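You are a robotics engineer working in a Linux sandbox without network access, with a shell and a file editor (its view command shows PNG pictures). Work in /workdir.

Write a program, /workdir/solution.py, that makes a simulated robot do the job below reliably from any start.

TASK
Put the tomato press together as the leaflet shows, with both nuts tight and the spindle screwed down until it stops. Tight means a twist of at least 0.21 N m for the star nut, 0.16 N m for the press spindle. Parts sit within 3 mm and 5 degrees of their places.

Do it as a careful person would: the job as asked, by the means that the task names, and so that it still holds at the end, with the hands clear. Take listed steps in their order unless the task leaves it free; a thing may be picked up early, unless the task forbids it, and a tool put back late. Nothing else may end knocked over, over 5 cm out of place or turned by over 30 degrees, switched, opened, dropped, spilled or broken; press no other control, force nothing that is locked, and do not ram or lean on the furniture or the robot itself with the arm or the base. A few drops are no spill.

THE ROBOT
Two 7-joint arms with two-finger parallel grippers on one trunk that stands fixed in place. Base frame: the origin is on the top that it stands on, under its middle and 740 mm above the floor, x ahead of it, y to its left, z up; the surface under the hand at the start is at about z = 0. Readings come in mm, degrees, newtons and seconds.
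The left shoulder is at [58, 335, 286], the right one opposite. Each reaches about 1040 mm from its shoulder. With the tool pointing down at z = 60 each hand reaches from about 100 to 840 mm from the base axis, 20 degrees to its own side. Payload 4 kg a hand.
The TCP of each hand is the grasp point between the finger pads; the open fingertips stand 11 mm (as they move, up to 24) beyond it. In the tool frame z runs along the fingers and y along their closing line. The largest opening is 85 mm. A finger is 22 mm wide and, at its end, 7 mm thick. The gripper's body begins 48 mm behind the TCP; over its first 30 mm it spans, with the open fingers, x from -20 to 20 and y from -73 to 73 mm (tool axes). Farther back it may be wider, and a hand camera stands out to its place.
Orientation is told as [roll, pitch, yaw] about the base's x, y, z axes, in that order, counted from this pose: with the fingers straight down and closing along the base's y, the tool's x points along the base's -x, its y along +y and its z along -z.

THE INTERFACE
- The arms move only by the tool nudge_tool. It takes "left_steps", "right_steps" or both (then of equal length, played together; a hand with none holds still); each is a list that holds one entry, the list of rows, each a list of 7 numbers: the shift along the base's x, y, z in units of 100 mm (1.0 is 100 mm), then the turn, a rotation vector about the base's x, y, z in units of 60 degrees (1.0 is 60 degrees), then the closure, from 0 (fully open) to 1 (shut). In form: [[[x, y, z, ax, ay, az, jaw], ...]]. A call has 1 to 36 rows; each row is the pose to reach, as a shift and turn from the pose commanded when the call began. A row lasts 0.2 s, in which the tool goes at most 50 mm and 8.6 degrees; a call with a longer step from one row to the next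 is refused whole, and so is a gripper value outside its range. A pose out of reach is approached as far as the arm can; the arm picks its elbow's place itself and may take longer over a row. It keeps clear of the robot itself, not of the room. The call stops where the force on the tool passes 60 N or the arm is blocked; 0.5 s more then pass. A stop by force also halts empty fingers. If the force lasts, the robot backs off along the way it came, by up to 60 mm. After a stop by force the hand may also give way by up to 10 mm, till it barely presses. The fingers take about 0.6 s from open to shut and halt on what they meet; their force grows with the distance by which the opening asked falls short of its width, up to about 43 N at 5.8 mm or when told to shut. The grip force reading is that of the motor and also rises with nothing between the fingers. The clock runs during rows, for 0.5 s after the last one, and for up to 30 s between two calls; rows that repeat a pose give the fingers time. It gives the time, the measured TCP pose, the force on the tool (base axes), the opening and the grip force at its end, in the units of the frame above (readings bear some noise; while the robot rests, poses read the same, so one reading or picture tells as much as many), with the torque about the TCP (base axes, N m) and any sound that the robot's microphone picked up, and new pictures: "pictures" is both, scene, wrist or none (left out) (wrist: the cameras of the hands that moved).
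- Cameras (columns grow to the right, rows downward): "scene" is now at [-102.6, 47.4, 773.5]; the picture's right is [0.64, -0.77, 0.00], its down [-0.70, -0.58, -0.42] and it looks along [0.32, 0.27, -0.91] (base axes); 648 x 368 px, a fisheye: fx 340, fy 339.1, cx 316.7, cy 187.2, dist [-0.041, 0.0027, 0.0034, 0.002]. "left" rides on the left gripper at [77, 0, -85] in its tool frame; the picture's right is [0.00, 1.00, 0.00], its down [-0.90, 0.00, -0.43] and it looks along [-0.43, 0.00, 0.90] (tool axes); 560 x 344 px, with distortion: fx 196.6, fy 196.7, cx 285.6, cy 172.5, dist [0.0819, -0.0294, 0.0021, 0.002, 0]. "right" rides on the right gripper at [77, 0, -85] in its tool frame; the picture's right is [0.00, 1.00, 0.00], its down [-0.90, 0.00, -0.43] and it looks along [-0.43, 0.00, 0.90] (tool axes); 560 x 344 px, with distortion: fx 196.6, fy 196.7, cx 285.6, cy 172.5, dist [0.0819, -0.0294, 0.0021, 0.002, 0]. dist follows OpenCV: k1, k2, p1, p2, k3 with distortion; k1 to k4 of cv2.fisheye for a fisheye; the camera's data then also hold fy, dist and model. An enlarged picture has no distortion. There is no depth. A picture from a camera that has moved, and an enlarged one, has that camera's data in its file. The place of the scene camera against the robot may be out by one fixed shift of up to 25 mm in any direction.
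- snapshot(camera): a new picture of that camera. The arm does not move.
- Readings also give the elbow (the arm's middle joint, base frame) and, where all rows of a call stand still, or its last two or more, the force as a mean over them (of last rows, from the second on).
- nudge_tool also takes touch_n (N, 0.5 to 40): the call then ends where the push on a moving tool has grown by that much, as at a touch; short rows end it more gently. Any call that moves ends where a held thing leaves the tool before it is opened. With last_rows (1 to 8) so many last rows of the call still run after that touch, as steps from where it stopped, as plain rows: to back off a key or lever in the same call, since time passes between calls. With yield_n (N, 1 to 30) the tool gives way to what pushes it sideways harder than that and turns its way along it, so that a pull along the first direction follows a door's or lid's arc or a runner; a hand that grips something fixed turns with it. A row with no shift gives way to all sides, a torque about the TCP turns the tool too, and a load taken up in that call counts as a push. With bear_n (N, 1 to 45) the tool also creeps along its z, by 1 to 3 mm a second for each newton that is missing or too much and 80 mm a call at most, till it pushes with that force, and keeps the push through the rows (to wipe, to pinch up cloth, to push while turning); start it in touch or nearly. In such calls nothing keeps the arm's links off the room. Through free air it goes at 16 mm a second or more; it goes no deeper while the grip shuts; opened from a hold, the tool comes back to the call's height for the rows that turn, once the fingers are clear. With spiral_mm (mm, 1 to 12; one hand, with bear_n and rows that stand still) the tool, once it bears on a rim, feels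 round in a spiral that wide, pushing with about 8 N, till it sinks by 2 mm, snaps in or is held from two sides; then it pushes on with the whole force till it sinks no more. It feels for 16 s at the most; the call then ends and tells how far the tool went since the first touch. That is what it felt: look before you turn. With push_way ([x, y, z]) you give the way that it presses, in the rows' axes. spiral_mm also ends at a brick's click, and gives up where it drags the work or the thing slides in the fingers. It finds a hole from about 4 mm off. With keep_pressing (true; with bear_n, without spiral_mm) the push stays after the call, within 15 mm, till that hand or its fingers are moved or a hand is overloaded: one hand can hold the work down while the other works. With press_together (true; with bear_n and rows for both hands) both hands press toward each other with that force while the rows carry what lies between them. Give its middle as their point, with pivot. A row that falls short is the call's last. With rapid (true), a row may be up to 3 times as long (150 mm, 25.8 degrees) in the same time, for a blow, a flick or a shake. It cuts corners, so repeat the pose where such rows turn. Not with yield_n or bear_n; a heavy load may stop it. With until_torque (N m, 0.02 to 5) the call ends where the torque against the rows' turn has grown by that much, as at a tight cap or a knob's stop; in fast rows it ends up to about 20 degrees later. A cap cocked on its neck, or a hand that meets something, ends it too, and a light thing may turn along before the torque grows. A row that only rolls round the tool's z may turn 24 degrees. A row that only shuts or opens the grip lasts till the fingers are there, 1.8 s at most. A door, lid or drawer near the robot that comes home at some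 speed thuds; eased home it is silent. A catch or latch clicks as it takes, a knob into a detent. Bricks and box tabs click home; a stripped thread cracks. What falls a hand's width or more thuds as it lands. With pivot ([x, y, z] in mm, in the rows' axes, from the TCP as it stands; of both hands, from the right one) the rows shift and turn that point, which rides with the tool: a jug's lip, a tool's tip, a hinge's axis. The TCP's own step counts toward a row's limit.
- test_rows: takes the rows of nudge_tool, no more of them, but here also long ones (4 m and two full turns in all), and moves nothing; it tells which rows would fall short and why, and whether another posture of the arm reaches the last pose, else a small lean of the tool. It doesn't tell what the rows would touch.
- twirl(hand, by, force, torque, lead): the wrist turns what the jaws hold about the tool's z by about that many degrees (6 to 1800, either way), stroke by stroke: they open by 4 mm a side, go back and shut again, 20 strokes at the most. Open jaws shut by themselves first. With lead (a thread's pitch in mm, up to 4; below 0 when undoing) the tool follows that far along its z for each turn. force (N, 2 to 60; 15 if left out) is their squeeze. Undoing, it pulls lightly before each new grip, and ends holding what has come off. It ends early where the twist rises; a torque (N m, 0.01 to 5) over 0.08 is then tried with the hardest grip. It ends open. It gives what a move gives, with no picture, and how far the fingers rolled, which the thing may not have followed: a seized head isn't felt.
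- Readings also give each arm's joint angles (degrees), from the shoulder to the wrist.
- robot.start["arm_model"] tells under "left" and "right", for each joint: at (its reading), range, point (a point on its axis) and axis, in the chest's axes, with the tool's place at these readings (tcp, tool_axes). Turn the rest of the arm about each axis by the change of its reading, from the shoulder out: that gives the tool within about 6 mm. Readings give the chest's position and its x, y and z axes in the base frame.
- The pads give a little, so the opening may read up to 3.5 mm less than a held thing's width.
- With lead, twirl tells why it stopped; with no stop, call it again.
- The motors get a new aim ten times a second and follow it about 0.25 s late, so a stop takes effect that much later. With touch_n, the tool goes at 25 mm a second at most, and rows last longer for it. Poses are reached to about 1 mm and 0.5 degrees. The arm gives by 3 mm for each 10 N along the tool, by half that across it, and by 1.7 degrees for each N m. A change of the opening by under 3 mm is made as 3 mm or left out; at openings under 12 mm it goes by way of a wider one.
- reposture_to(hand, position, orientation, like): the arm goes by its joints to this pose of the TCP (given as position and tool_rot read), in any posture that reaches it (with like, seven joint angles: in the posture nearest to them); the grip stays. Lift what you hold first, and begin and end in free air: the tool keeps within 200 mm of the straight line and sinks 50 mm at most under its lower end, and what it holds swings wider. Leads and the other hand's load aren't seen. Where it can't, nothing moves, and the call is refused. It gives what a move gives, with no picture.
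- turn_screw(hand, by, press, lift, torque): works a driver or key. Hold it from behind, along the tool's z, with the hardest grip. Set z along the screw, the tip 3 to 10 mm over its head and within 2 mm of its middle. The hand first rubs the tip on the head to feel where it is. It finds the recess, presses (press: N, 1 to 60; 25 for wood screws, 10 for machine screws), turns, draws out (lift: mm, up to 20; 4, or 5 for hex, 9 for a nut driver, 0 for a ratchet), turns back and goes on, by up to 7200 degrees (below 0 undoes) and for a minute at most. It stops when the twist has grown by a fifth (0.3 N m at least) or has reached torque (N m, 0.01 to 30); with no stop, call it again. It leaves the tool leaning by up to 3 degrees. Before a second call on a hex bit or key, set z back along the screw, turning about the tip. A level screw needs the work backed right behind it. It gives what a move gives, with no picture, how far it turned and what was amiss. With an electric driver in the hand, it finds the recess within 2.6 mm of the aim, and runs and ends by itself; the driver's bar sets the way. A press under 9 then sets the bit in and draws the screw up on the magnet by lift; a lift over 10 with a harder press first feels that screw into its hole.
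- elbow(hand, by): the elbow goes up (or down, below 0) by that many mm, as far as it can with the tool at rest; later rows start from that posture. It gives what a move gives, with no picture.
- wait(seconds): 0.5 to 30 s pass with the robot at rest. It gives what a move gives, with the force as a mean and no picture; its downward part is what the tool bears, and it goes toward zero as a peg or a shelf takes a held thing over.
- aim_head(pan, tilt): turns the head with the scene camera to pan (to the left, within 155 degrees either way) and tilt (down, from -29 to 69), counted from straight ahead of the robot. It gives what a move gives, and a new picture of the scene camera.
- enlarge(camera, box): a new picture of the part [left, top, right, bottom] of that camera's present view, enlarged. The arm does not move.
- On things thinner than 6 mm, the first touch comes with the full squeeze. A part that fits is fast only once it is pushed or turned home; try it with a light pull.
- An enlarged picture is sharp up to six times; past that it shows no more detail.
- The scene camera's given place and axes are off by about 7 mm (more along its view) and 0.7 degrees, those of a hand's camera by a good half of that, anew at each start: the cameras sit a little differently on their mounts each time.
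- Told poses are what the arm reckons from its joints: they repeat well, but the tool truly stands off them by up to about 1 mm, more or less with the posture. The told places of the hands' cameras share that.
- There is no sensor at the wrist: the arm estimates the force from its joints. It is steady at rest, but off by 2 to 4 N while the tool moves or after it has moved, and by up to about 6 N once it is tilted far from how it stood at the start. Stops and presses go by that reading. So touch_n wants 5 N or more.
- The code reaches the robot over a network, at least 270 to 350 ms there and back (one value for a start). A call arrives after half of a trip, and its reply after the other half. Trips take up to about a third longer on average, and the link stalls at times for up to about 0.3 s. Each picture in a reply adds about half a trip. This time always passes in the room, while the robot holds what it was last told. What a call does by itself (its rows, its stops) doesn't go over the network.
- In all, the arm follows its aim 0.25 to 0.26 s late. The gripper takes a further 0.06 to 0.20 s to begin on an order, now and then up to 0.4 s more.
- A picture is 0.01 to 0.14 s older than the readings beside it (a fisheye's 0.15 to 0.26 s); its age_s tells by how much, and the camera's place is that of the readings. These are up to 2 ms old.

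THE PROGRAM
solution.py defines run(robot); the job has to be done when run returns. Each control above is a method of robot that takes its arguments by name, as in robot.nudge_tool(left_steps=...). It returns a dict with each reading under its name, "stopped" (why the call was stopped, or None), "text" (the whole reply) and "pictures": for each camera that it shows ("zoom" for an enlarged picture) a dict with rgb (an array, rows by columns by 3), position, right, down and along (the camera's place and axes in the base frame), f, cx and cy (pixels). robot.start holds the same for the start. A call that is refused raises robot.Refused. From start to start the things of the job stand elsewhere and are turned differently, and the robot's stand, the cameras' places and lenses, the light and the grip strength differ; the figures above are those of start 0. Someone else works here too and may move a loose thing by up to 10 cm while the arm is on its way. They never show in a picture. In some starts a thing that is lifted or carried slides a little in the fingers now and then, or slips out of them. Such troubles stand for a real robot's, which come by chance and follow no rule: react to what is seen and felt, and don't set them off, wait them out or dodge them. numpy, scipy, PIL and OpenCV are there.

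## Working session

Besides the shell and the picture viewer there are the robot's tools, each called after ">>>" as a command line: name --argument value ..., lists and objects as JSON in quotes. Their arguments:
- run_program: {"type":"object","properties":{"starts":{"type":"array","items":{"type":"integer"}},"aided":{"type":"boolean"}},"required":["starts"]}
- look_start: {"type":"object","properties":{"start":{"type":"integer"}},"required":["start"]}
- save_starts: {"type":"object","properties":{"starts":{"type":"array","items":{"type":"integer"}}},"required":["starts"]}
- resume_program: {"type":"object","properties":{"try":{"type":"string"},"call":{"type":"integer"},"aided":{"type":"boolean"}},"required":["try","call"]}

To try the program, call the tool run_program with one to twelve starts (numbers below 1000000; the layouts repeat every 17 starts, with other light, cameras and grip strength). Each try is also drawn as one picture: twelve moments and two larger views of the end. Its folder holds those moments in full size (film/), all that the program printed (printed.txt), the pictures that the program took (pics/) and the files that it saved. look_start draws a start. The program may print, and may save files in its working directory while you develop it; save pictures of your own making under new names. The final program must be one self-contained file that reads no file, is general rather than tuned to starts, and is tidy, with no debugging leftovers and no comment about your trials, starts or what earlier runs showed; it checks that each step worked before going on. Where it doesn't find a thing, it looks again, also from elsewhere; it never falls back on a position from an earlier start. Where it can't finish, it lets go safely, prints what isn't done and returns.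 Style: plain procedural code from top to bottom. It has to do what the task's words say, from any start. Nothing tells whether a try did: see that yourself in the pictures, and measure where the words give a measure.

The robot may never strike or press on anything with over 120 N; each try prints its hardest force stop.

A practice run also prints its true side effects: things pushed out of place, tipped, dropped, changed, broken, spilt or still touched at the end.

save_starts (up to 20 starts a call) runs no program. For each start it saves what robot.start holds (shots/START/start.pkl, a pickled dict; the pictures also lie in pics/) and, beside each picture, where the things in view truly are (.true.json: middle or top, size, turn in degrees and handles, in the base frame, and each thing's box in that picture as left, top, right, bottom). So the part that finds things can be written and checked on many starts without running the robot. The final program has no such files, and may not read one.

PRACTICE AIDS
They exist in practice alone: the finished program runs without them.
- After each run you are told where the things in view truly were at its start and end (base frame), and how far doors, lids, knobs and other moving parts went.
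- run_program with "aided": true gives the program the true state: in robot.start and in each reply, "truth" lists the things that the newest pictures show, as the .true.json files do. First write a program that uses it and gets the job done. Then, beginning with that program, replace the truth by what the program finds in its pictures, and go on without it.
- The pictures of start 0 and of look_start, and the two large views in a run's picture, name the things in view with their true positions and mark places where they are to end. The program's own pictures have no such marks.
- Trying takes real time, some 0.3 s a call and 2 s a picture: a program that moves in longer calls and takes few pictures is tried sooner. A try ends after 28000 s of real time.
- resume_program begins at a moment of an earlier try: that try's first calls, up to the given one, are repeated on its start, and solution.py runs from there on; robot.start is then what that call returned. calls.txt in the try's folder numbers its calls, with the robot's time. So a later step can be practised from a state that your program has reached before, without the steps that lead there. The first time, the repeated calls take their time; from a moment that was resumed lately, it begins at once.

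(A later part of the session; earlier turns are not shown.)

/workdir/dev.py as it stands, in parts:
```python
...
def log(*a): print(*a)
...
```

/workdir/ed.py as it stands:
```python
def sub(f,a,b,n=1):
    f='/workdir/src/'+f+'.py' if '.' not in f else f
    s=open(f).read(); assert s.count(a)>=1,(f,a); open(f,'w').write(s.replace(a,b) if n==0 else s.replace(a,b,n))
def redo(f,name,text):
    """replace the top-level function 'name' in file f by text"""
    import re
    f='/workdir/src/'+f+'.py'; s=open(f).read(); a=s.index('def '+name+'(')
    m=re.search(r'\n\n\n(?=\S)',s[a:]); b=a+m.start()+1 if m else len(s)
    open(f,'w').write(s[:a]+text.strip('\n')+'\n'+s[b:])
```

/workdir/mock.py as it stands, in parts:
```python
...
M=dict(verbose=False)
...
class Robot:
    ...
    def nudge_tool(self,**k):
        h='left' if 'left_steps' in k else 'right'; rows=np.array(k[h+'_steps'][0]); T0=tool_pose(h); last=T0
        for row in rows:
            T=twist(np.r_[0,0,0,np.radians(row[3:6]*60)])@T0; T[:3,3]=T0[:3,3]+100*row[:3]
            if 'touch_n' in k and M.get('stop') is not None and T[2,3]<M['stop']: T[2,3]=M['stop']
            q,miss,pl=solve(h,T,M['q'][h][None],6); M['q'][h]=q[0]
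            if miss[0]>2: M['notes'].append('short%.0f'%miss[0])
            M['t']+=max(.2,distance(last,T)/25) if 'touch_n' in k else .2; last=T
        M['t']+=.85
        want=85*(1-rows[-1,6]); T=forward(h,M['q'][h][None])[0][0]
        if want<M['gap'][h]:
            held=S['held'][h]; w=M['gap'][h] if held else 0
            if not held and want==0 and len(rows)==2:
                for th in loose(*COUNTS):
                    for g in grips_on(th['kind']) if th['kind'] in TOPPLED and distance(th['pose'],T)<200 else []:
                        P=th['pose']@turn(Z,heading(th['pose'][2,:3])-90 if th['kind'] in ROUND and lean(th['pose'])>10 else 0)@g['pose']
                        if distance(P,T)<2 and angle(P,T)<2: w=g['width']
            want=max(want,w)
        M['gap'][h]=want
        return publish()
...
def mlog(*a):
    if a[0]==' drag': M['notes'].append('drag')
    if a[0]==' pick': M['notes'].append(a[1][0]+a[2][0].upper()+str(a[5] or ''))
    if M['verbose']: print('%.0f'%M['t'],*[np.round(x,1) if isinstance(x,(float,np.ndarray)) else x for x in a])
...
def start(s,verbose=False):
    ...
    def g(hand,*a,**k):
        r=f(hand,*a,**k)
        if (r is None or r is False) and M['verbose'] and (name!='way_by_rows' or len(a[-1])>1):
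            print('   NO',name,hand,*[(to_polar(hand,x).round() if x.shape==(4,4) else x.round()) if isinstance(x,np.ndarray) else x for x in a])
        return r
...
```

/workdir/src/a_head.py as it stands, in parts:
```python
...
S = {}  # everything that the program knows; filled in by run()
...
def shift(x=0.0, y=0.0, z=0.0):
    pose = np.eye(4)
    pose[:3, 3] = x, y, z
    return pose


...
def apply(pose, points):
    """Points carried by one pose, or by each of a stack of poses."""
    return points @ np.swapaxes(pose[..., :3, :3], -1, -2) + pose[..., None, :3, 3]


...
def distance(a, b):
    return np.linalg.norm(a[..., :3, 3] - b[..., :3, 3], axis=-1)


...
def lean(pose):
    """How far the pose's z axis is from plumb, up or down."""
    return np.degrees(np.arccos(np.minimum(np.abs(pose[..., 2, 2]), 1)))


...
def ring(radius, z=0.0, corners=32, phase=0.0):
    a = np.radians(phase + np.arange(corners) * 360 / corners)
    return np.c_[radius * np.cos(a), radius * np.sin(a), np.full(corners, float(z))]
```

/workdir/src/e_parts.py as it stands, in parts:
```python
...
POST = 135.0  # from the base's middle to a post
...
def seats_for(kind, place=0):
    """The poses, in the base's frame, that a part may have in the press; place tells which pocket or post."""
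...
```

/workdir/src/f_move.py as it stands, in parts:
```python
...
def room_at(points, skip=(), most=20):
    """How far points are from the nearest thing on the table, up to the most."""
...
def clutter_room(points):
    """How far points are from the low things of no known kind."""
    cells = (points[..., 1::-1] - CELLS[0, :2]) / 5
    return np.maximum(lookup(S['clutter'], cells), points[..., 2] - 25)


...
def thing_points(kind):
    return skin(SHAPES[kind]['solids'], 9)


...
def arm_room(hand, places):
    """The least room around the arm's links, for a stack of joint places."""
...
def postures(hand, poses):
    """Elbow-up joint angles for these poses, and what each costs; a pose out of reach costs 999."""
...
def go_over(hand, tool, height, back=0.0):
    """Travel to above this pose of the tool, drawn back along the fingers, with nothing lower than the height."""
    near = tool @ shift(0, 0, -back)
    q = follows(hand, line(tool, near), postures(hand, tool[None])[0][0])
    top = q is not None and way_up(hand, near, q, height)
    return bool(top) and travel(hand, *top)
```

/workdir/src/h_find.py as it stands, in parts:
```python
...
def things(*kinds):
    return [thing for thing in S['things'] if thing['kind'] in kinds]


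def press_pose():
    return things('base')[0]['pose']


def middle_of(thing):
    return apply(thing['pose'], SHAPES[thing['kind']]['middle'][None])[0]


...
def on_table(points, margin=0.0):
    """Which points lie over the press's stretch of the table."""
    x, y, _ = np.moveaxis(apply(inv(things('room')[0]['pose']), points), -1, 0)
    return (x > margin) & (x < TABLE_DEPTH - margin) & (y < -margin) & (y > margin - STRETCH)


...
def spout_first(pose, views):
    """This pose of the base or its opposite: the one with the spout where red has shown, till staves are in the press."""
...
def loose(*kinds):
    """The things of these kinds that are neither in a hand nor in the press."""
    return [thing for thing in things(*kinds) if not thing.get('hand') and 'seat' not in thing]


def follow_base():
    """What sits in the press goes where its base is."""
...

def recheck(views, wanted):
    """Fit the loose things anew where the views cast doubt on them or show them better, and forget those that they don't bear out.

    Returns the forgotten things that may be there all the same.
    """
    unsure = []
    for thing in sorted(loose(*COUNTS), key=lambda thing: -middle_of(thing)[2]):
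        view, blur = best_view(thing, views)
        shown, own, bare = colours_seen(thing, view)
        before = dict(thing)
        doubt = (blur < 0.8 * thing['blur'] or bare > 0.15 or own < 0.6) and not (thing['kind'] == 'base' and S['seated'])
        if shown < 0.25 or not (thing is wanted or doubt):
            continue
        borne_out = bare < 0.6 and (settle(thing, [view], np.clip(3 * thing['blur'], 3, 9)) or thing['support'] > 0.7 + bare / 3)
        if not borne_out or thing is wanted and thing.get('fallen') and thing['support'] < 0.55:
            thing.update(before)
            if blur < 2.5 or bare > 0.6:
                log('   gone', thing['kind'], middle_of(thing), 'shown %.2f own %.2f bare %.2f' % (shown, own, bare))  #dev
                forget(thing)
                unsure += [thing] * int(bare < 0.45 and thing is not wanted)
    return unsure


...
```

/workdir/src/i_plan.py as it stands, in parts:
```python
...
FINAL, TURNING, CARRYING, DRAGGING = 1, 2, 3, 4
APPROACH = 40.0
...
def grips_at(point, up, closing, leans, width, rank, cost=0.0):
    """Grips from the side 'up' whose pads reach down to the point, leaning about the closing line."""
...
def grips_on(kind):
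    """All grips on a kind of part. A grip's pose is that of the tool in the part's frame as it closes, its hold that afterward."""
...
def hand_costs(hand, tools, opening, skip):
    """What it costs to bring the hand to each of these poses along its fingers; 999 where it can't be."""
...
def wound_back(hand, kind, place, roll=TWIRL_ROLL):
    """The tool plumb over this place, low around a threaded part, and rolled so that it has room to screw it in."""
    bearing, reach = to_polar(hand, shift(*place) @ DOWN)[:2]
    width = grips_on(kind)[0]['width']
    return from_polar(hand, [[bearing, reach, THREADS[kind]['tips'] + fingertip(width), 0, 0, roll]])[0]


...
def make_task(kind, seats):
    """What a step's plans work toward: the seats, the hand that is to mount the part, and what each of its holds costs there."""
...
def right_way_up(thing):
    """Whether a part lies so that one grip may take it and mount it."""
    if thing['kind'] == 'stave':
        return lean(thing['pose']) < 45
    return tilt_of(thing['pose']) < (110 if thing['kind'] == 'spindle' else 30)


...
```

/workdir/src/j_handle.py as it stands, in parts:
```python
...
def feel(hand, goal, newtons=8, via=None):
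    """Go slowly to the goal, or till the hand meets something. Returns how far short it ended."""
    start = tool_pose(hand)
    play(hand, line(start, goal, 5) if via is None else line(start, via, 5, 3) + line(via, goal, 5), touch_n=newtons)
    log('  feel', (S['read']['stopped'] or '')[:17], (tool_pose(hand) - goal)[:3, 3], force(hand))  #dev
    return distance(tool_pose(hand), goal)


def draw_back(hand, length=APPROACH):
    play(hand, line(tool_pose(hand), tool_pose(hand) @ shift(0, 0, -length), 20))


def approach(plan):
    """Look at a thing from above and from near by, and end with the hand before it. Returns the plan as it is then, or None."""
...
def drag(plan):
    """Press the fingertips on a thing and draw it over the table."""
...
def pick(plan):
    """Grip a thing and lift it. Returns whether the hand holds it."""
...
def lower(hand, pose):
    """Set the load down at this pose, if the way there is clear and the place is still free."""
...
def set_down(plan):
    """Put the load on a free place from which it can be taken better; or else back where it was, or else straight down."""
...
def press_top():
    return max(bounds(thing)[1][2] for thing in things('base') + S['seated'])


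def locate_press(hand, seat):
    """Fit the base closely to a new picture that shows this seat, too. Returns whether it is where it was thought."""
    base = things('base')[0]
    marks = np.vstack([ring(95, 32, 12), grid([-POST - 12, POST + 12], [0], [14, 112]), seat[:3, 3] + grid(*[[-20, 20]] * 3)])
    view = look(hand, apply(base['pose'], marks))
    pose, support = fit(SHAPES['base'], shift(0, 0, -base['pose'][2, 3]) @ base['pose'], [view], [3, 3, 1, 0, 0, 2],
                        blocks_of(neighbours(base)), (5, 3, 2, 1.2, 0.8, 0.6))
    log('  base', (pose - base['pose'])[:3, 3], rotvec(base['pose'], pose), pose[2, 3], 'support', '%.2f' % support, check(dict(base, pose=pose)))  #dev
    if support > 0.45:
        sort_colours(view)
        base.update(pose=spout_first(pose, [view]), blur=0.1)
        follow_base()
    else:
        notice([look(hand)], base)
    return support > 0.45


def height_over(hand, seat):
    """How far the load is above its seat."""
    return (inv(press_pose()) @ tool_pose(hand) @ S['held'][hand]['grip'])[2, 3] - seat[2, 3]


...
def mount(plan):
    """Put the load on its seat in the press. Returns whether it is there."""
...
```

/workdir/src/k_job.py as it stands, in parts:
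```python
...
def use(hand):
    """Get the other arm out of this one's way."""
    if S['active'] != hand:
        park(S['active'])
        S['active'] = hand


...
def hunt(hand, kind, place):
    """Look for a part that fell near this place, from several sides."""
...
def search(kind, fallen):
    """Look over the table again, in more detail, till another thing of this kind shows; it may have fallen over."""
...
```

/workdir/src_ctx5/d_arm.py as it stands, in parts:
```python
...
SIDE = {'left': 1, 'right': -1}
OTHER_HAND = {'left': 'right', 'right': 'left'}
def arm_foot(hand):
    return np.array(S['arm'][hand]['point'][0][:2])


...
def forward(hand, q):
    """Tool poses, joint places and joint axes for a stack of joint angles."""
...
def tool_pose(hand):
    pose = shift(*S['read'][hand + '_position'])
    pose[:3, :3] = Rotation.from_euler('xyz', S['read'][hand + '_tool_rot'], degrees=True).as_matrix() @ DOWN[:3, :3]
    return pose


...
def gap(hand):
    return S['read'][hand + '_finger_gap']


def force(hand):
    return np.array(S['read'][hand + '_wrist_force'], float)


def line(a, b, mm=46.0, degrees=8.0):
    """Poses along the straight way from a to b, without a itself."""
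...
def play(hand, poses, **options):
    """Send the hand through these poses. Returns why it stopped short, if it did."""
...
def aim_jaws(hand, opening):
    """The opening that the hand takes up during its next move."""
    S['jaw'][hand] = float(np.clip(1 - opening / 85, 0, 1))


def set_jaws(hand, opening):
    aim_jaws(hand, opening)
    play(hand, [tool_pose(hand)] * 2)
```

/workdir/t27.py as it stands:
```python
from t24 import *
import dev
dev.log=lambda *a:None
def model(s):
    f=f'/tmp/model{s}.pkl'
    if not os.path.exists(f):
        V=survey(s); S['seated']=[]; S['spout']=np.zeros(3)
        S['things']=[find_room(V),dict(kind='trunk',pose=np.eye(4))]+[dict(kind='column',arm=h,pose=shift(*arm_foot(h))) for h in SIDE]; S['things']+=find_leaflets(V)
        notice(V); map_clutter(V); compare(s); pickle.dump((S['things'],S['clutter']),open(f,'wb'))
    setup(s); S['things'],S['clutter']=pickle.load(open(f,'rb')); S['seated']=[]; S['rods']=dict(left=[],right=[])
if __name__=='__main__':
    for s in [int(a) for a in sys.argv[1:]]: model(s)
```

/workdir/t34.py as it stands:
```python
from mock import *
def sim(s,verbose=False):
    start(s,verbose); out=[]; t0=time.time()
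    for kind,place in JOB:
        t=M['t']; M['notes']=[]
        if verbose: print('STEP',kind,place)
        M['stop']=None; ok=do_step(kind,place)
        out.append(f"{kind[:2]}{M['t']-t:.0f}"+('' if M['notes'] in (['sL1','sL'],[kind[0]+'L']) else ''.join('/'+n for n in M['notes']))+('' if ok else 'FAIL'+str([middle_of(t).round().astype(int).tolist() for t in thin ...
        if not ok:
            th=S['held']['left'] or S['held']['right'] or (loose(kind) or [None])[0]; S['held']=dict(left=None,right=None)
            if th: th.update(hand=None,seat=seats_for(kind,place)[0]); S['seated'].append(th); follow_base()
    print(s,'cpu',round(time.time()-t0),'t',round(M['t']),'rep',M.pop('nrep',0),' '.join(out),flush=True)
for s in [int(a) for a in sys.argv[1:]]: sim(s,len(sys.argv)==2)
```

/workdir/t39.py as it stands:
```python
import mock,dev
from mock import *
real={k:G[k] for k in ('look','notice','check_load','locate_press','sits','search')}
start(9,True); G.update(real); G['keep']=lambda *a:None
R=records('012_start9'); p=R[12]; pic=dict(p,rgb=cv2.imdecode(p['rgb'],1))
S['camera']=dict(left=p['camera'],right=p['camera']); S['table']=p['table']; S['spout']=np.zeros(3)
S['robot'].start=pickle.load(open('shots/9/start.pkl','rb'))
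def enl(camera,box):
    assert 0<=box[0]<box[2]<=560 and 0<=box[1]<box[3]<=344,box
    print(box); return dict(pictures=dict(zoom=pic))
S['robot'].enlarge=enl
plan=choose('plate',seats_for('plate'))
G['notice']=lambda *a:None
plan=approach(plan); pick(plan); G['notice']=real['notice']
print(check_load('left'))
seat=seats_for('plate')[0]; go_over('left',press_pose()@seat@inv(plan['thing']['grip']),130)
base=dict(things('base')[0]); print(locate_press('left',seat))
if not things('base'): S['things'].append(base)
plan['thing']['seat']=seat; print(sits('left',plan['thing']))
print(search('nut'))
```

```bash
cd /workdir && cat > t53.py <<'E'
from mock import *
for s in range(17):
    start(s); out=[]
    for h in SIDE:
      for pl in (0,1):
        seats=seats_for('nut',pl); P=(press_pose()@seats[0])[:3,3]; g=grips_on('nut')[0]
        st=np.array([wound_back(h,'nut',P,r) for r in (85,0,-85)])
        out.append('%s r%.0f %s %.1f'%(h[0],np.linalg.norm(P[:2]-arm_foot(h)),postures(h,st)[1].round(1),hand_costs(h,press_pose()@seats@g['hold'],35,[]).min()))
    print(s,out)
    if s==6:
        P=(press_pose()@seats_for('nut',0)[0])[:3,3]; st=np.array([wound_back('left','nut',P,r) for r in (85,0,-85)]); q=postures('left',st)[0]; print(q, arm_room('left',forward('left',q)[1]), distance(forward('left',q)[0],st))
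E
python3 t53.py; python3 t34.py 4 | head -30 | cut -c1-220; grep -v "fit \|pic " runs/013_start23/log.txt | awk '/STEP nut 0/{f=1} f' | cut -c1-100,260-420 | grep "pick\|twirl\|sits" | head
```

```text
0 ['l r226 [0.8 0.8 0.8] 0.8', 'l r475 [0. 0. 0.] 0.0', 'r r847 [999. 999. 999.] 999.0', 'r r1116 [999. 999. 999.] 999.0']
1 ['l r279 [0.5 0.5 0.5] 0.5', 'l r442 [0. 0. 0.] 0.0', 'r r583 [0. 0. 0.] 0.0', 'r r842 [999. 999. 999.] 999.0']
2 ['l r220 [0.8 0.8 0.8] 0.8', 'l r369 [0. 0. 0.] 0.0', 'r r554 [0. 0. 0.] 0.0', 'r r805 [999. 999. 999.] 999.0']
3 ['l r317 [0.3 0.3 0.3] 0.3', 'l r438 [0. 0. 0.] 0.0', 'r r522 [0. 0. 0.] 0.0', 'r r784 [999. 999. 999.] 999.0']
4 ['l r231 [0.8 0.8 0.8] 0.7', 'l r296 [0.4 0.4 0.4] 0.4', 'r r466 [0. 0. 0.] 0.0', 'r r711 [0.5 0.5 0.5] 999.0']
5 ['l r232 [0.8 0.8 0.8] 0.7', 'l r406 [0. 0. 0.] 0.0', 'r r765 [999. 999. 999.] 999.0', 'r r1026 [999. 999. 999.] 999.0']
6 ['l r173 [999. 999. 999.] 999.0', 'l r379 [0. 0. 0.] 0.0', 'r r818 [999. 999. 999.] 999.0', 'r r880 [999. 999. 999.] 999.0']
[[-65.04   0.49  -1.71 143.     0.03  32.59 -84.53]
 [-65.04   0.5   -1.71 143.     0.03  32.59   0.46]
 [-65.03   0.5   -1.71 143.     0.03  32.59  85.45]] [30. 30. 30.] [40.95 40.9  40.92]
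7 ['l r280 [0.5 0.5 0.5] 0.5', 'l r439 [0. 0. 0.] 0.0', 'r r578 [0. 0. 0.] 0.0', 'r r837 [999. 999. 999.] 999.0']
8 ['l r221 [0.8 0.8 0.8] 0.8', 'l r367 [0. 0. 0.] 0.0', 'r r720 [999. 999. 999.] 999.0', 'r r980 [999. 999. 999.] 999.0']
9 ['l r250 [0.7 0.7 0.7] 0.6', 'l r450 [0. 0. 0.] 0.0', 'r r815 [999. 999. 999.] 999.0', 'r r1077 [999. 999. 999.] 999.0']
10 ['l r214 [0.9 0.9 0.9] 0.8', 'l r411 [0. 0. 0.] 0.0', 'r r808 [999. 999. 999.] 999.0', 'r r1061 [999. 999. 999.] 999.0']
11 ['l r218 [0.9 0.9 0.9] 0.8', 'l r365 [0.1 0.1 0.1] 0.0', 'r r718 [999. 999. 999.] 999.0', 'r r979 [999. 999. 999.] 999.0']
12 ['l r248 [0.7 0.7 0.7] 0.7', 'l r448 [0. 0. 0.] 0.0', 'r r812 [999. 999. 999.] 999.0', 'r r1075 [999. 999. 999.] 999.0']
13 ['l r287 [0.5 0.5 0.5] 0.5', 'l r304 [0.4 0.4 0.4] 0.4', 'r r935 [999. 999. 999.] 999.0', 'r r927 [999. 999. 999.] 999.0']
14 ['l r246 [0.7 0.7 0.7] 0.7', 'l r446 [0. 0. 0.] 0.0', 'r r810 [999. 999. 999.] 999.0', 'r r1073 [999. 999. 999.] 999.0']
15 ['l r220 [0.8 0.8 0.8] 0.8', 'l r370 [0. 0. 0.] 0.0', 'r r555 [0. 0. 0.] 0.0', 'r r806 [999. 999. 999.] 999.0']
16 ['l r276 [0.6 0.6 0.6] 0.5', 'l r437 [0. 0. 0.] 0.0', 'r r580 [0. 0. 0.] 0.0', 'r r839 [999. 999. 999.] 999.0']
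   NO way_by_rows right [ 72. 380. 430.   0.  -5.   0.] [-30. 270. 430.   0.  -0.  -0.] [66.  6. -7. 78.  1. 91. -1.] [-31.  -6.  -0.  89.  -0.  96.   0.] [None, np.float64(430.0)]
57   by joints 2 [66.  6. -7. 78.  1. 91. -1.] [-31.  -6.  -0.  89.  -0.  96.   0.]
   NO way_by_rows left [ 39. 400. 430.  -0.  -0. 141.] [ 88. 430. 430.  -0. -25.  -0.] [ -20.   12.   26.   71.   -5.   98. -135.] [-89.  -2.  -0.  91.  -0.  66.   0.] [None, np.float64(430.0)]
64   by joints 2 [ -20.   12.   26.   71.   -5.   98. -135.] [-89.  -2.  -0.  91.  -0.  66.   0.]
   NO way_by_rows left [ 48. 430. 430.  -0. -25.  -0.] [  8. 380. 430.  -0. -15.  -0.] [-70.  -2. -21.  91.  -1.  66.   1.] [-9. -2. -0. 88. -0. 79.  0.] [None, np.float64(430.00001626610776)]
79   by joints 2 [-70.  -2. -21.  91.  -1.  66.   1.] [-9. -2. -0. 88. -0. 79.  0.]
STEP plate 0
40  task left 2.3
   NO way_by_rows left [-62. 300. 430.  -0.   5.  -0.] [-118.  463.  154.   35.   19.  -62.] [ 29.   3. -35.  81.   2. 101.  -2.] [142.  49.  11.  74.  20.  86.  42.] [None, np.float64(429.9999398644184)]
   NO way_by_joints left [ 29.   3. -35.  81.   2. 101.  -2.] [142.  49.  11.  74.  20.  86.  42.]
40   by joints None [ 29.   3. -35.  81.   2. 101.  -2.] [142.  49.  11.  74.  20.  86.  42.]
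   NO travel left [-118.  463.  154.   35.   19.  -62.] [142.  49.  11.  74.  20.  86.  42.]
   NO go_over left [-116.  451.   49.   36.   17.  -64.] 128.0 40.0
40  task left 2.3
   NO way_by_rows left [-62. 300. 430.  -0.   5.  -0.] [-118.  463.  154.   35.   19.  118.] [ 29.   3. -35.  81.   2. 101.  -2.] [ 142.   49.   11.   74.   20.   86. -138.] [None, np.float64(429.9999398644184)]
   NO way_by_joints left [ 29.   3. -35.  81.   2. 101.  -2.] [ 142.   49.   11.   74.   20.   86. -138.]
40   by joints None [ 29.   3. -35.  81.   2. 101.  -2.] [ 142.   49.   11.   74.   20.   86. -138.]
   NO travel left [-118.  463.  154.   35.   19.  118.] [ 142.   49.   11.   74.   20.   86. -138.]
   NO go_over left [-116.  451.   49.   36.   17.  116.] 128.0 40.0
40  task left 2.3
   NO way_by_rows left [-62. 300. 430.  -0.   5.  -0.] [-110.  452.  154.  -39.    7. -100.] [ 29.   3. -35.  81.   2. 101.  -2.] [ 79.  44. -15.  87. -25.  72. 131.] [None, np.float64(429.9999398644184)]
40   by joints 1 [ 29.   3. -35.  81.   2. 101.  -2.] [ 79.  44. -15.  87. -25.  72. 131.]
50  pick plate left [-124.7  -76.8   33. ] aim 1 lean 40.0 open 43 
53   feel  [0. 0. 0.] [0. 0. 0.]
54   gap 32 [0. 0. 0.] [0. 0. 0.]
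56   lifted 32 [0. 0. 0.] [0.0, 0.0, 0.0]
   NO way_by_rows left [-113.  404.  177.  -40.    5.  -97.] [ -42.  371.  177.  -38.   12. -108.] [ 77.  37. -17.  98. -27.  69. 132.] [ 10.  36. -13.  98. -24.  75. 140.] [None, np.float64(177.2561377344264), 200, 270,
   NO way_by_joints left [ 77.  37. -17.  98. -27.  69. 132.] [ 10.  36. -13.  98. -24.  75. 140.]
56   by joints None [ 81.  49. -16.  92. -26.  62. 134.] [ 10.  36. -13.  98. -24.  75. 140.]
   NO travel left [ -42.  371.  177.  -38.   12. -108.] [ 10.  36. -13.  98. -24.  75. 140.]
1279  pick nut left [233.5 118.9  11. ] aim None lean 6.0 open 40 TRUE-est [-103.5  152.1    0. ] ya
1364   twirl , 606.1] | chest position: [-0.1, -0.1, 285.8] | chest axes: [[1.0, 0.0, 0.0], [0.0, 1.-0.02, -0.19, -0.11]
1436   twirl , 605.9] | chest position: [-0.1, -0.1, 285.8] | chest axes: [[1.0, 0.0, 0.0], [0.0, 1.-0.15, -0.06, 0.3]
1485   STOPPED twirl the twist at the wrist rose to the torque asked for
1485   twirl 0, 0.0, 0.0], [0.0, 1.0, 0.0], [0.0, 0.0, 1.0]] | head pan, tilt: [42.2, 66.5] | finger.11, -0.01, 0.16]
1488   sits [-0.8 -0.1  2. ] [-0.1  0.   0. ] support 0.87 TRUE-est [  -9.2 -216.5  -99.8] yaw 109.0
1509  pick nut left [131.1 269.7  11. ] aim 1 lean 40.0 open 40 TRUE-est [-1.1  1.3  0. ] yaw 109.0 
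1531  pick nut left [279.  260.5  11. ] aim None lean 6.0 open 40 TRUE-est [0.  0.5 0. ] yaw 154.0 t
1615   twirl , 606.0] | chest position: [-0.1, -0.1, 285.8] | chest axes: [[1.0, 0.0, 0.0], [0.0, 1.-0.09, 0.0, 0.09]
1675   twirl , 606.0] | chest position: [-0.1, -0.1, 285.8] | chest axes: [[1.0, 0.0, 0.0], [0.0, 1.-0.06, 0.02, 0.22]Traceback (most recent call last):
  File "/workdir/t34.py", line 13, in <module>
    for s in [int(a) for a in sys.argv[1:]]: sim(s,len(sys.argv)==2)
                                             ~~~^^^^^^^^^^^^^^^^^^^^
  File "/workdir/t34.py", line 7, in sim
    M['stop']=None; ok=do_step(kind,place)
                       ~~~~~~~^^^^^^^^^^^^
  File "/workdir/src/k_job.py", line 137, in do_step
    set_down(plan)
    ~~~~~~~~^^^^^^
  File "/workdir/src/j_handle.py", line 171, in set_down
    lower(hand, thing['origin'] if pose is None or attempt == 5 else pose)
    ~~~~~^^^^^^^^^^^^^^^^^^^^^^^^^^^^^^^^^^^^^^^^^^^^^^^^^^^^^^^^^^^^^^^^^
  File "/workdir/src/j_handle.py", line 151, in lower
    if not carry_over(hand, pose, SAFE_HEIGHT):
           ~~~~~~~~~~^^^^^^^^^^^^^^^^^^^^^^^^^
  File "/workdir/src/j_handle.py", line 141, in carry_over
    if go_over(hand, tool, height):
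       ~~~~~~~^^^^^^^^^^^^^^^^^^^^
  File "/workdir/mock.py", line 72, in g
    print('   NO',name,hand,*[(to_polar(hand,x).round() if x.shape==(4,4) else x.round()) if isinstance(x,np.ndarray) else x for x in a])
    ~~~~~^^^^^^^^^^^^^^^^^^^^^^^^^^^^^^^^^^^^^^^^^^^^^^^^^^^^^^^^^^^^^^^^^^^^^^^^^^^^^^^^^^^^^^^^^^^^^^^^^^^^^^^^^^^^^^^^^^^^^^^^^^^^^^^^
BrokenPipeError: [Errno 32] Broken pipe
```

```bash
cd /workdir && cat > e8.py <<'E'
from ed import *
s=open('src/i_plan.py').read().rstrip('\n')+'''


def plan_shift(kind, seats):
    """How to slide the press, by one of its ears, the shortest way to where a hand reaches these seats."""
    base = things('base')[0]
    pose, press, plans = base['pose'], [base] + S['seated'], []
    grips = [grip for side in (1, -1) for grip in grips_at(np.array([side * POST, 0, 1.5]), Z, Y, side * np.array([45, 55, 65]), 44.8, DRAGGING)]
    holds = np.array([grip['pose'] for grip in grips])
    reach = {hand: hand_costs(hand, pose @ holds, 58, []) + [grip['cost'] for grip in grips] for hand in SIDE}
    for length in (46, 80, 120):
        for slide in ring(length, 0, 16):
            path = np.array([shift(*part * slide) @ pose for part in (0.25, 0.5, 0.75, 1)])
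            points = apply(path, thing_points('base'))
            if on_table(points, 10).all() and min(room_at(points, press).min(), clutter_room(points).min()) > 2:
                move_press(path[-1])
                cost = make_task(kind, seats)['cost']
                for hand in SIDE if cost < 99 else ():
                    costs = reach[hand] + np.max([hand_costs(hand, step @ holds, 58, press) for step in path[1::2]], 0)
                    plans += [dict(hand=hand, grip=grips[costs.argmin()], slide=slide, cost=4 * cost + costs.min())] * int(costs.min() < 99)
                move_press(pose)
        if plans:
            return min(plans, key=lambda plan: plan['cost'])
    return None
'''
open('src/i_plan.py','w').write(s)
sub('h_find', "def recheck(", '''def move_press(pose):
    things('base')[0]['pose'] = pose
    follow_base()


def recheck(''')
sub('j_handle', """        base.update(pose=spout_first(pose, [view]), blur=0.1)
        follow_base()
""", """        base['blur'] = 0.1
        move_press(spout_first(pose, [view]))
""")
sub('j_handle', "def height_over(", '''def shift_press(plan):
    """Take the press by an ear and slide it over the table."""
    hand, grip = plan['hand'], plan['grip']
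    aim_jaws(hand, 58)
    for height in (press_top(), 0):
        if not go_over(hand, press_pose() @ grip['pose'], height, APPROACH) or not locate_press(hand, np.eye(4)):
            return
    tool = press_pose() @ grip['pose']
    log(' shift', plan['slide'], hand, lean(tool))  #dev
    if feel(hand, tool, via=tool @ shift(0, 0, 6 - APPROACH)) < 3:
        set_jaws(hand, 0)
        start = tool_pose(hand)
        log('  gap', gap(hand), force(hand))  #dev
        if abs(gap(hand) - grip['width']) < 4:
            play(hand, line(start, shift(*plan['slide']) @ start, 4))
            log('  shifted', (tool_pose(hand) - start)[:3, 3], force(hand))  #dev
            move_press(shift(*(tool_pose(hand) - start)[:2, 3]) @ press_pose())
        set_jaws(hand, 58)
    draw_back(hand)
    locate_press(hand, np.eye(4))


def height_over(''')
sub('j_handle', """            lower(hand, thing['origin'] if pose is None or attempt == 5 else pose)
""", """            lower(hand, thing['origin'] if pose is None or attempt == 5 else pose)
    if thing['pose'] is thing['origin']:
        S['shunned'] += [thing['origin'] @ plan['grip']['pose']] * 2
""")
redo('k_job', 'choose', '''
def better_hand(thing, task):
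    """The hand to try first: the right one for what the trunk shields from the left, the mounting one for what is ready for it."""
    x, y, _ = middle_of(thing)
    return 'right' if x < 90 and y < 0 else task['fitter'] if right_way_up(thing) else 'left'


def choose(kind, task):
    """The plan for the handiest thing of this kind: first one that has fallen, then one that stands, then the nearest."""
    order = sorted(loose(kind), key=lambda thing: (not thing.get('fallen'), not right_way_up(thing),
                                                   np.linalg.norm(middle_of(thing)[:2] - arm_foot('left')) - 10 * middle_of(thing)[2]))
    choices = [(better_hand(thing, task), thing) for thing in order]
    choices += [(OTHER_HAND[hand], thing) for hand, thing in choices]
    plans = (planner(hand, thing, task) for planner in (plan_move, plan_clearing, plan_drag) for hand, thing in choices)
    return next(filter(None, plans), None)
''')
redo('k_job', 'do_step', '''
def carry_out(plan):
    """Make the planned move with a part. Returns whether that has mounted it."""
    use(plan['hand'])
    plan = approach(plan)
    if plan and plan['aim'] == DRAGGING:
        drag(plan)
    elif plan and pick(plan):
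        if not plan['aim'] and mount(plan):
            return True
        set_down(plan)
    return False


def do_step(kind, place):
    """Bring a part of this kind to its place in the press. Returns whether it sits there."""
    seats, setbacks = seats_for(kind, place), 0
    S['shunned'] = []
    for _ in range(30):
        while S['dropped']:
            hunt(*S['dropped'].pop())
        task = make_task(kind, seats) if things('base') else None
        log(' task', task and task['fitter'], task and task['cost'])  #dev
        plan = task and task['cost'] < 99 and choose(kind, task)
        if plan:
            if carry_out(plan):
                return True
            continue
        setbacks += 1
        if setbacks > 4:
            break
        shunned, S['shunned'] = S['shunned'], []
        if not task:
            search('base', False)
        elif task['cost'] < 99:
            search(kind, setbacks > 1)
        elif not shunned:
            plan = plan_shift(kind, seats)
            if plan:
                use(plan['hand'])
                shift_press(plan)
    return False
''')
E
python3 e8.py && python3 - <<'E'
s=open('/workdir/mock.py').read()
s=s.replace("            want=max(want,w)","                if not w and len(rows)==2 and T[2,3]<50 and distance(T,press_pose())<200: w=44.8\n            want=max(want,w)")
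s=s.replace("    if a[0]==' drag'","    if a[0]==' shift': M['notes'].append('shift%s'%a[1].round()[:2])\n    if a[0]==' drag'")
open('/workdir/mock.py','w').write(s)
E
time python3 t34.py 4 6; sed -i "s/plan=choose('plate',seats_for('plate'))/plan=choose('plate',make_task('plate',seats_for('plate')))/; s/'sits'/'inspect'/; s/sits(/inspect(/; s/search('nut')/search('nut',True)/" t39.py; python3 t39.py 2>&1 | tail -12 | cut -c1-200
```

```text
4 cpu 26 t 2063 rep 79 pl115/pR1/pL bl706/bR1/bR1/bR1/bR1/bR1/bR1/bR1/bR1/bR1/bR1/bR1/bR1/bR1/bR1/bR1/bR1/bR1/bR1/bR1/bR1/bR1/bR1/bR1/bR1/bR1/bR1/bR1/bR1/bR1/bR1FAIL[[-286, -40, 22]] st51 st78 st86/sL2/sL1/sL st81/sL2/sL1/sL st64 st67 st57 st83/sL2/sL1/sL st63 st89/sL2/sL1/sL ho72/hL/hL yo27 nu115 nu109 sp159
6 cpu 15 t 1117 rep 34 pl28 bl49/bL1/bL st74 st58 st71 st66 st60 st55 st78/sL2/sL1/sL st87/sL2/sL1/sL st56 st76/sL2/sL1/sL ho31 yo27 nu0FAIL[[131, 265, 11], [234, 118, 11]] nu116 sp144
53    fit base [ 92.7 136.2  56.1] tilt 0.0 blur 2.37 support 0.26 shown 0.91 own 1.00 bare 0.00
53    fit holder [352.9 240.2  17.5] tilt 0.0 blur 2.55 support 0.22 shown 0.90 own 0.00 bare 0.47
53    fit base [ 93.3 156.7  56. ] tilt 0.0 blur 2.11 support 0.30 shown 0.97 own 1.00 bare 0.00
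53    fit base [132.3 113.9  56.1] tilt 0.0 blur 1.87 support 0.30 shown 0.97 own 0.97 bare 0.00
53    fit base [191.7 209.8  56. ] tilt 0.0 blur 2.12 support 0.27 shown 0.97 own 1.00 bare 0.00
53    fit base [ 92.7 136.2  56.1] tilt 0.0 blur 2.37 support 0.26 shown 0.91 own 1.00 bare 0.00
53    fit holder [352.9 240.2  17.5] tilt 0.0 blur 2.55 support 0.22 shown 0.90 own 0.00 bare 0.47
53    fit base [ 93.3 156.7  56. ] tilt 0.0 blur 2.11 support 0.30 shown 0.97 own 1.00 bare 0.00
53    fit base [132.3 113.9  56.1] tilt 0.0 blur 1.87 support 0.30 shown 0.97 own 0.97 bare 0.00
53    fit base [191.7 209.8  56. ] tilt 0.0 blur 2.12 support 0.27 shown 0.97 own 1.00 bare 0.00
53    fit base [ 92.7 136.2  56.1] tilt 0.0 blur 2.37 support 0.26 shown 0.91 own 1.00 bare 0.00
None
real	0m42.102s
user	0m42.362s
sys	0m0.032s
```

```bash
cd /workdir; wc -l src/*.py; ls
```

```text
    96 src/a_head.py
   155 src/b_shape.py
   194 src/c_see.py
   119 src/d_arm.py
   142 src/e_parts.py
   259 src/f_move.py
    47 src/g_look.py
   403 src/h_find.py
   307 src/i_plan.py
   316 src/j_handle.py
   170 src/k_job.py
  2208 total
all.sh
basepar.pkl
build.py
dev.py
devrun.py
e1.py
e2.py
e3.py
e4.py
e5.py
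e6.py
e7.py
e8.py
ed.py
fingpar.pkl
fix008L.npy
fix008R.npy
loads.pkl
lst.py
mock.py
mont.py
pics
rep.py
runs
shots
sits.pkl
solution.py
src
src_ctx3
src_ctx4
src_ctx5
start0
t1.py
t10.py
t11.py
t12.py
t13.py
t14.py
t15.py
t16.py
t17.py
t18.py
t19.py
t2.py
t20.py
t21.py
t22.py
t23.py
t24.py
t25.py
t26.py
t27.py
t28.py
t29.py
t3.py
t30.py
t31.py
t32.py
t33.py
t34.py
t35.py
t36.py
t37.py
t38.py
t39.py
t4.py
t40.py
t41.py
t42.py
t43.py
t44.py
t45.py
t46.py
t47.py
t48.py
t49.py
t5.py
t50.py
t51.py
t52.py
t53.py
t6.py
t7.py
t8.py
t9.py
x1.py
x2.py
x3.py
x4.py
xlib.py
```

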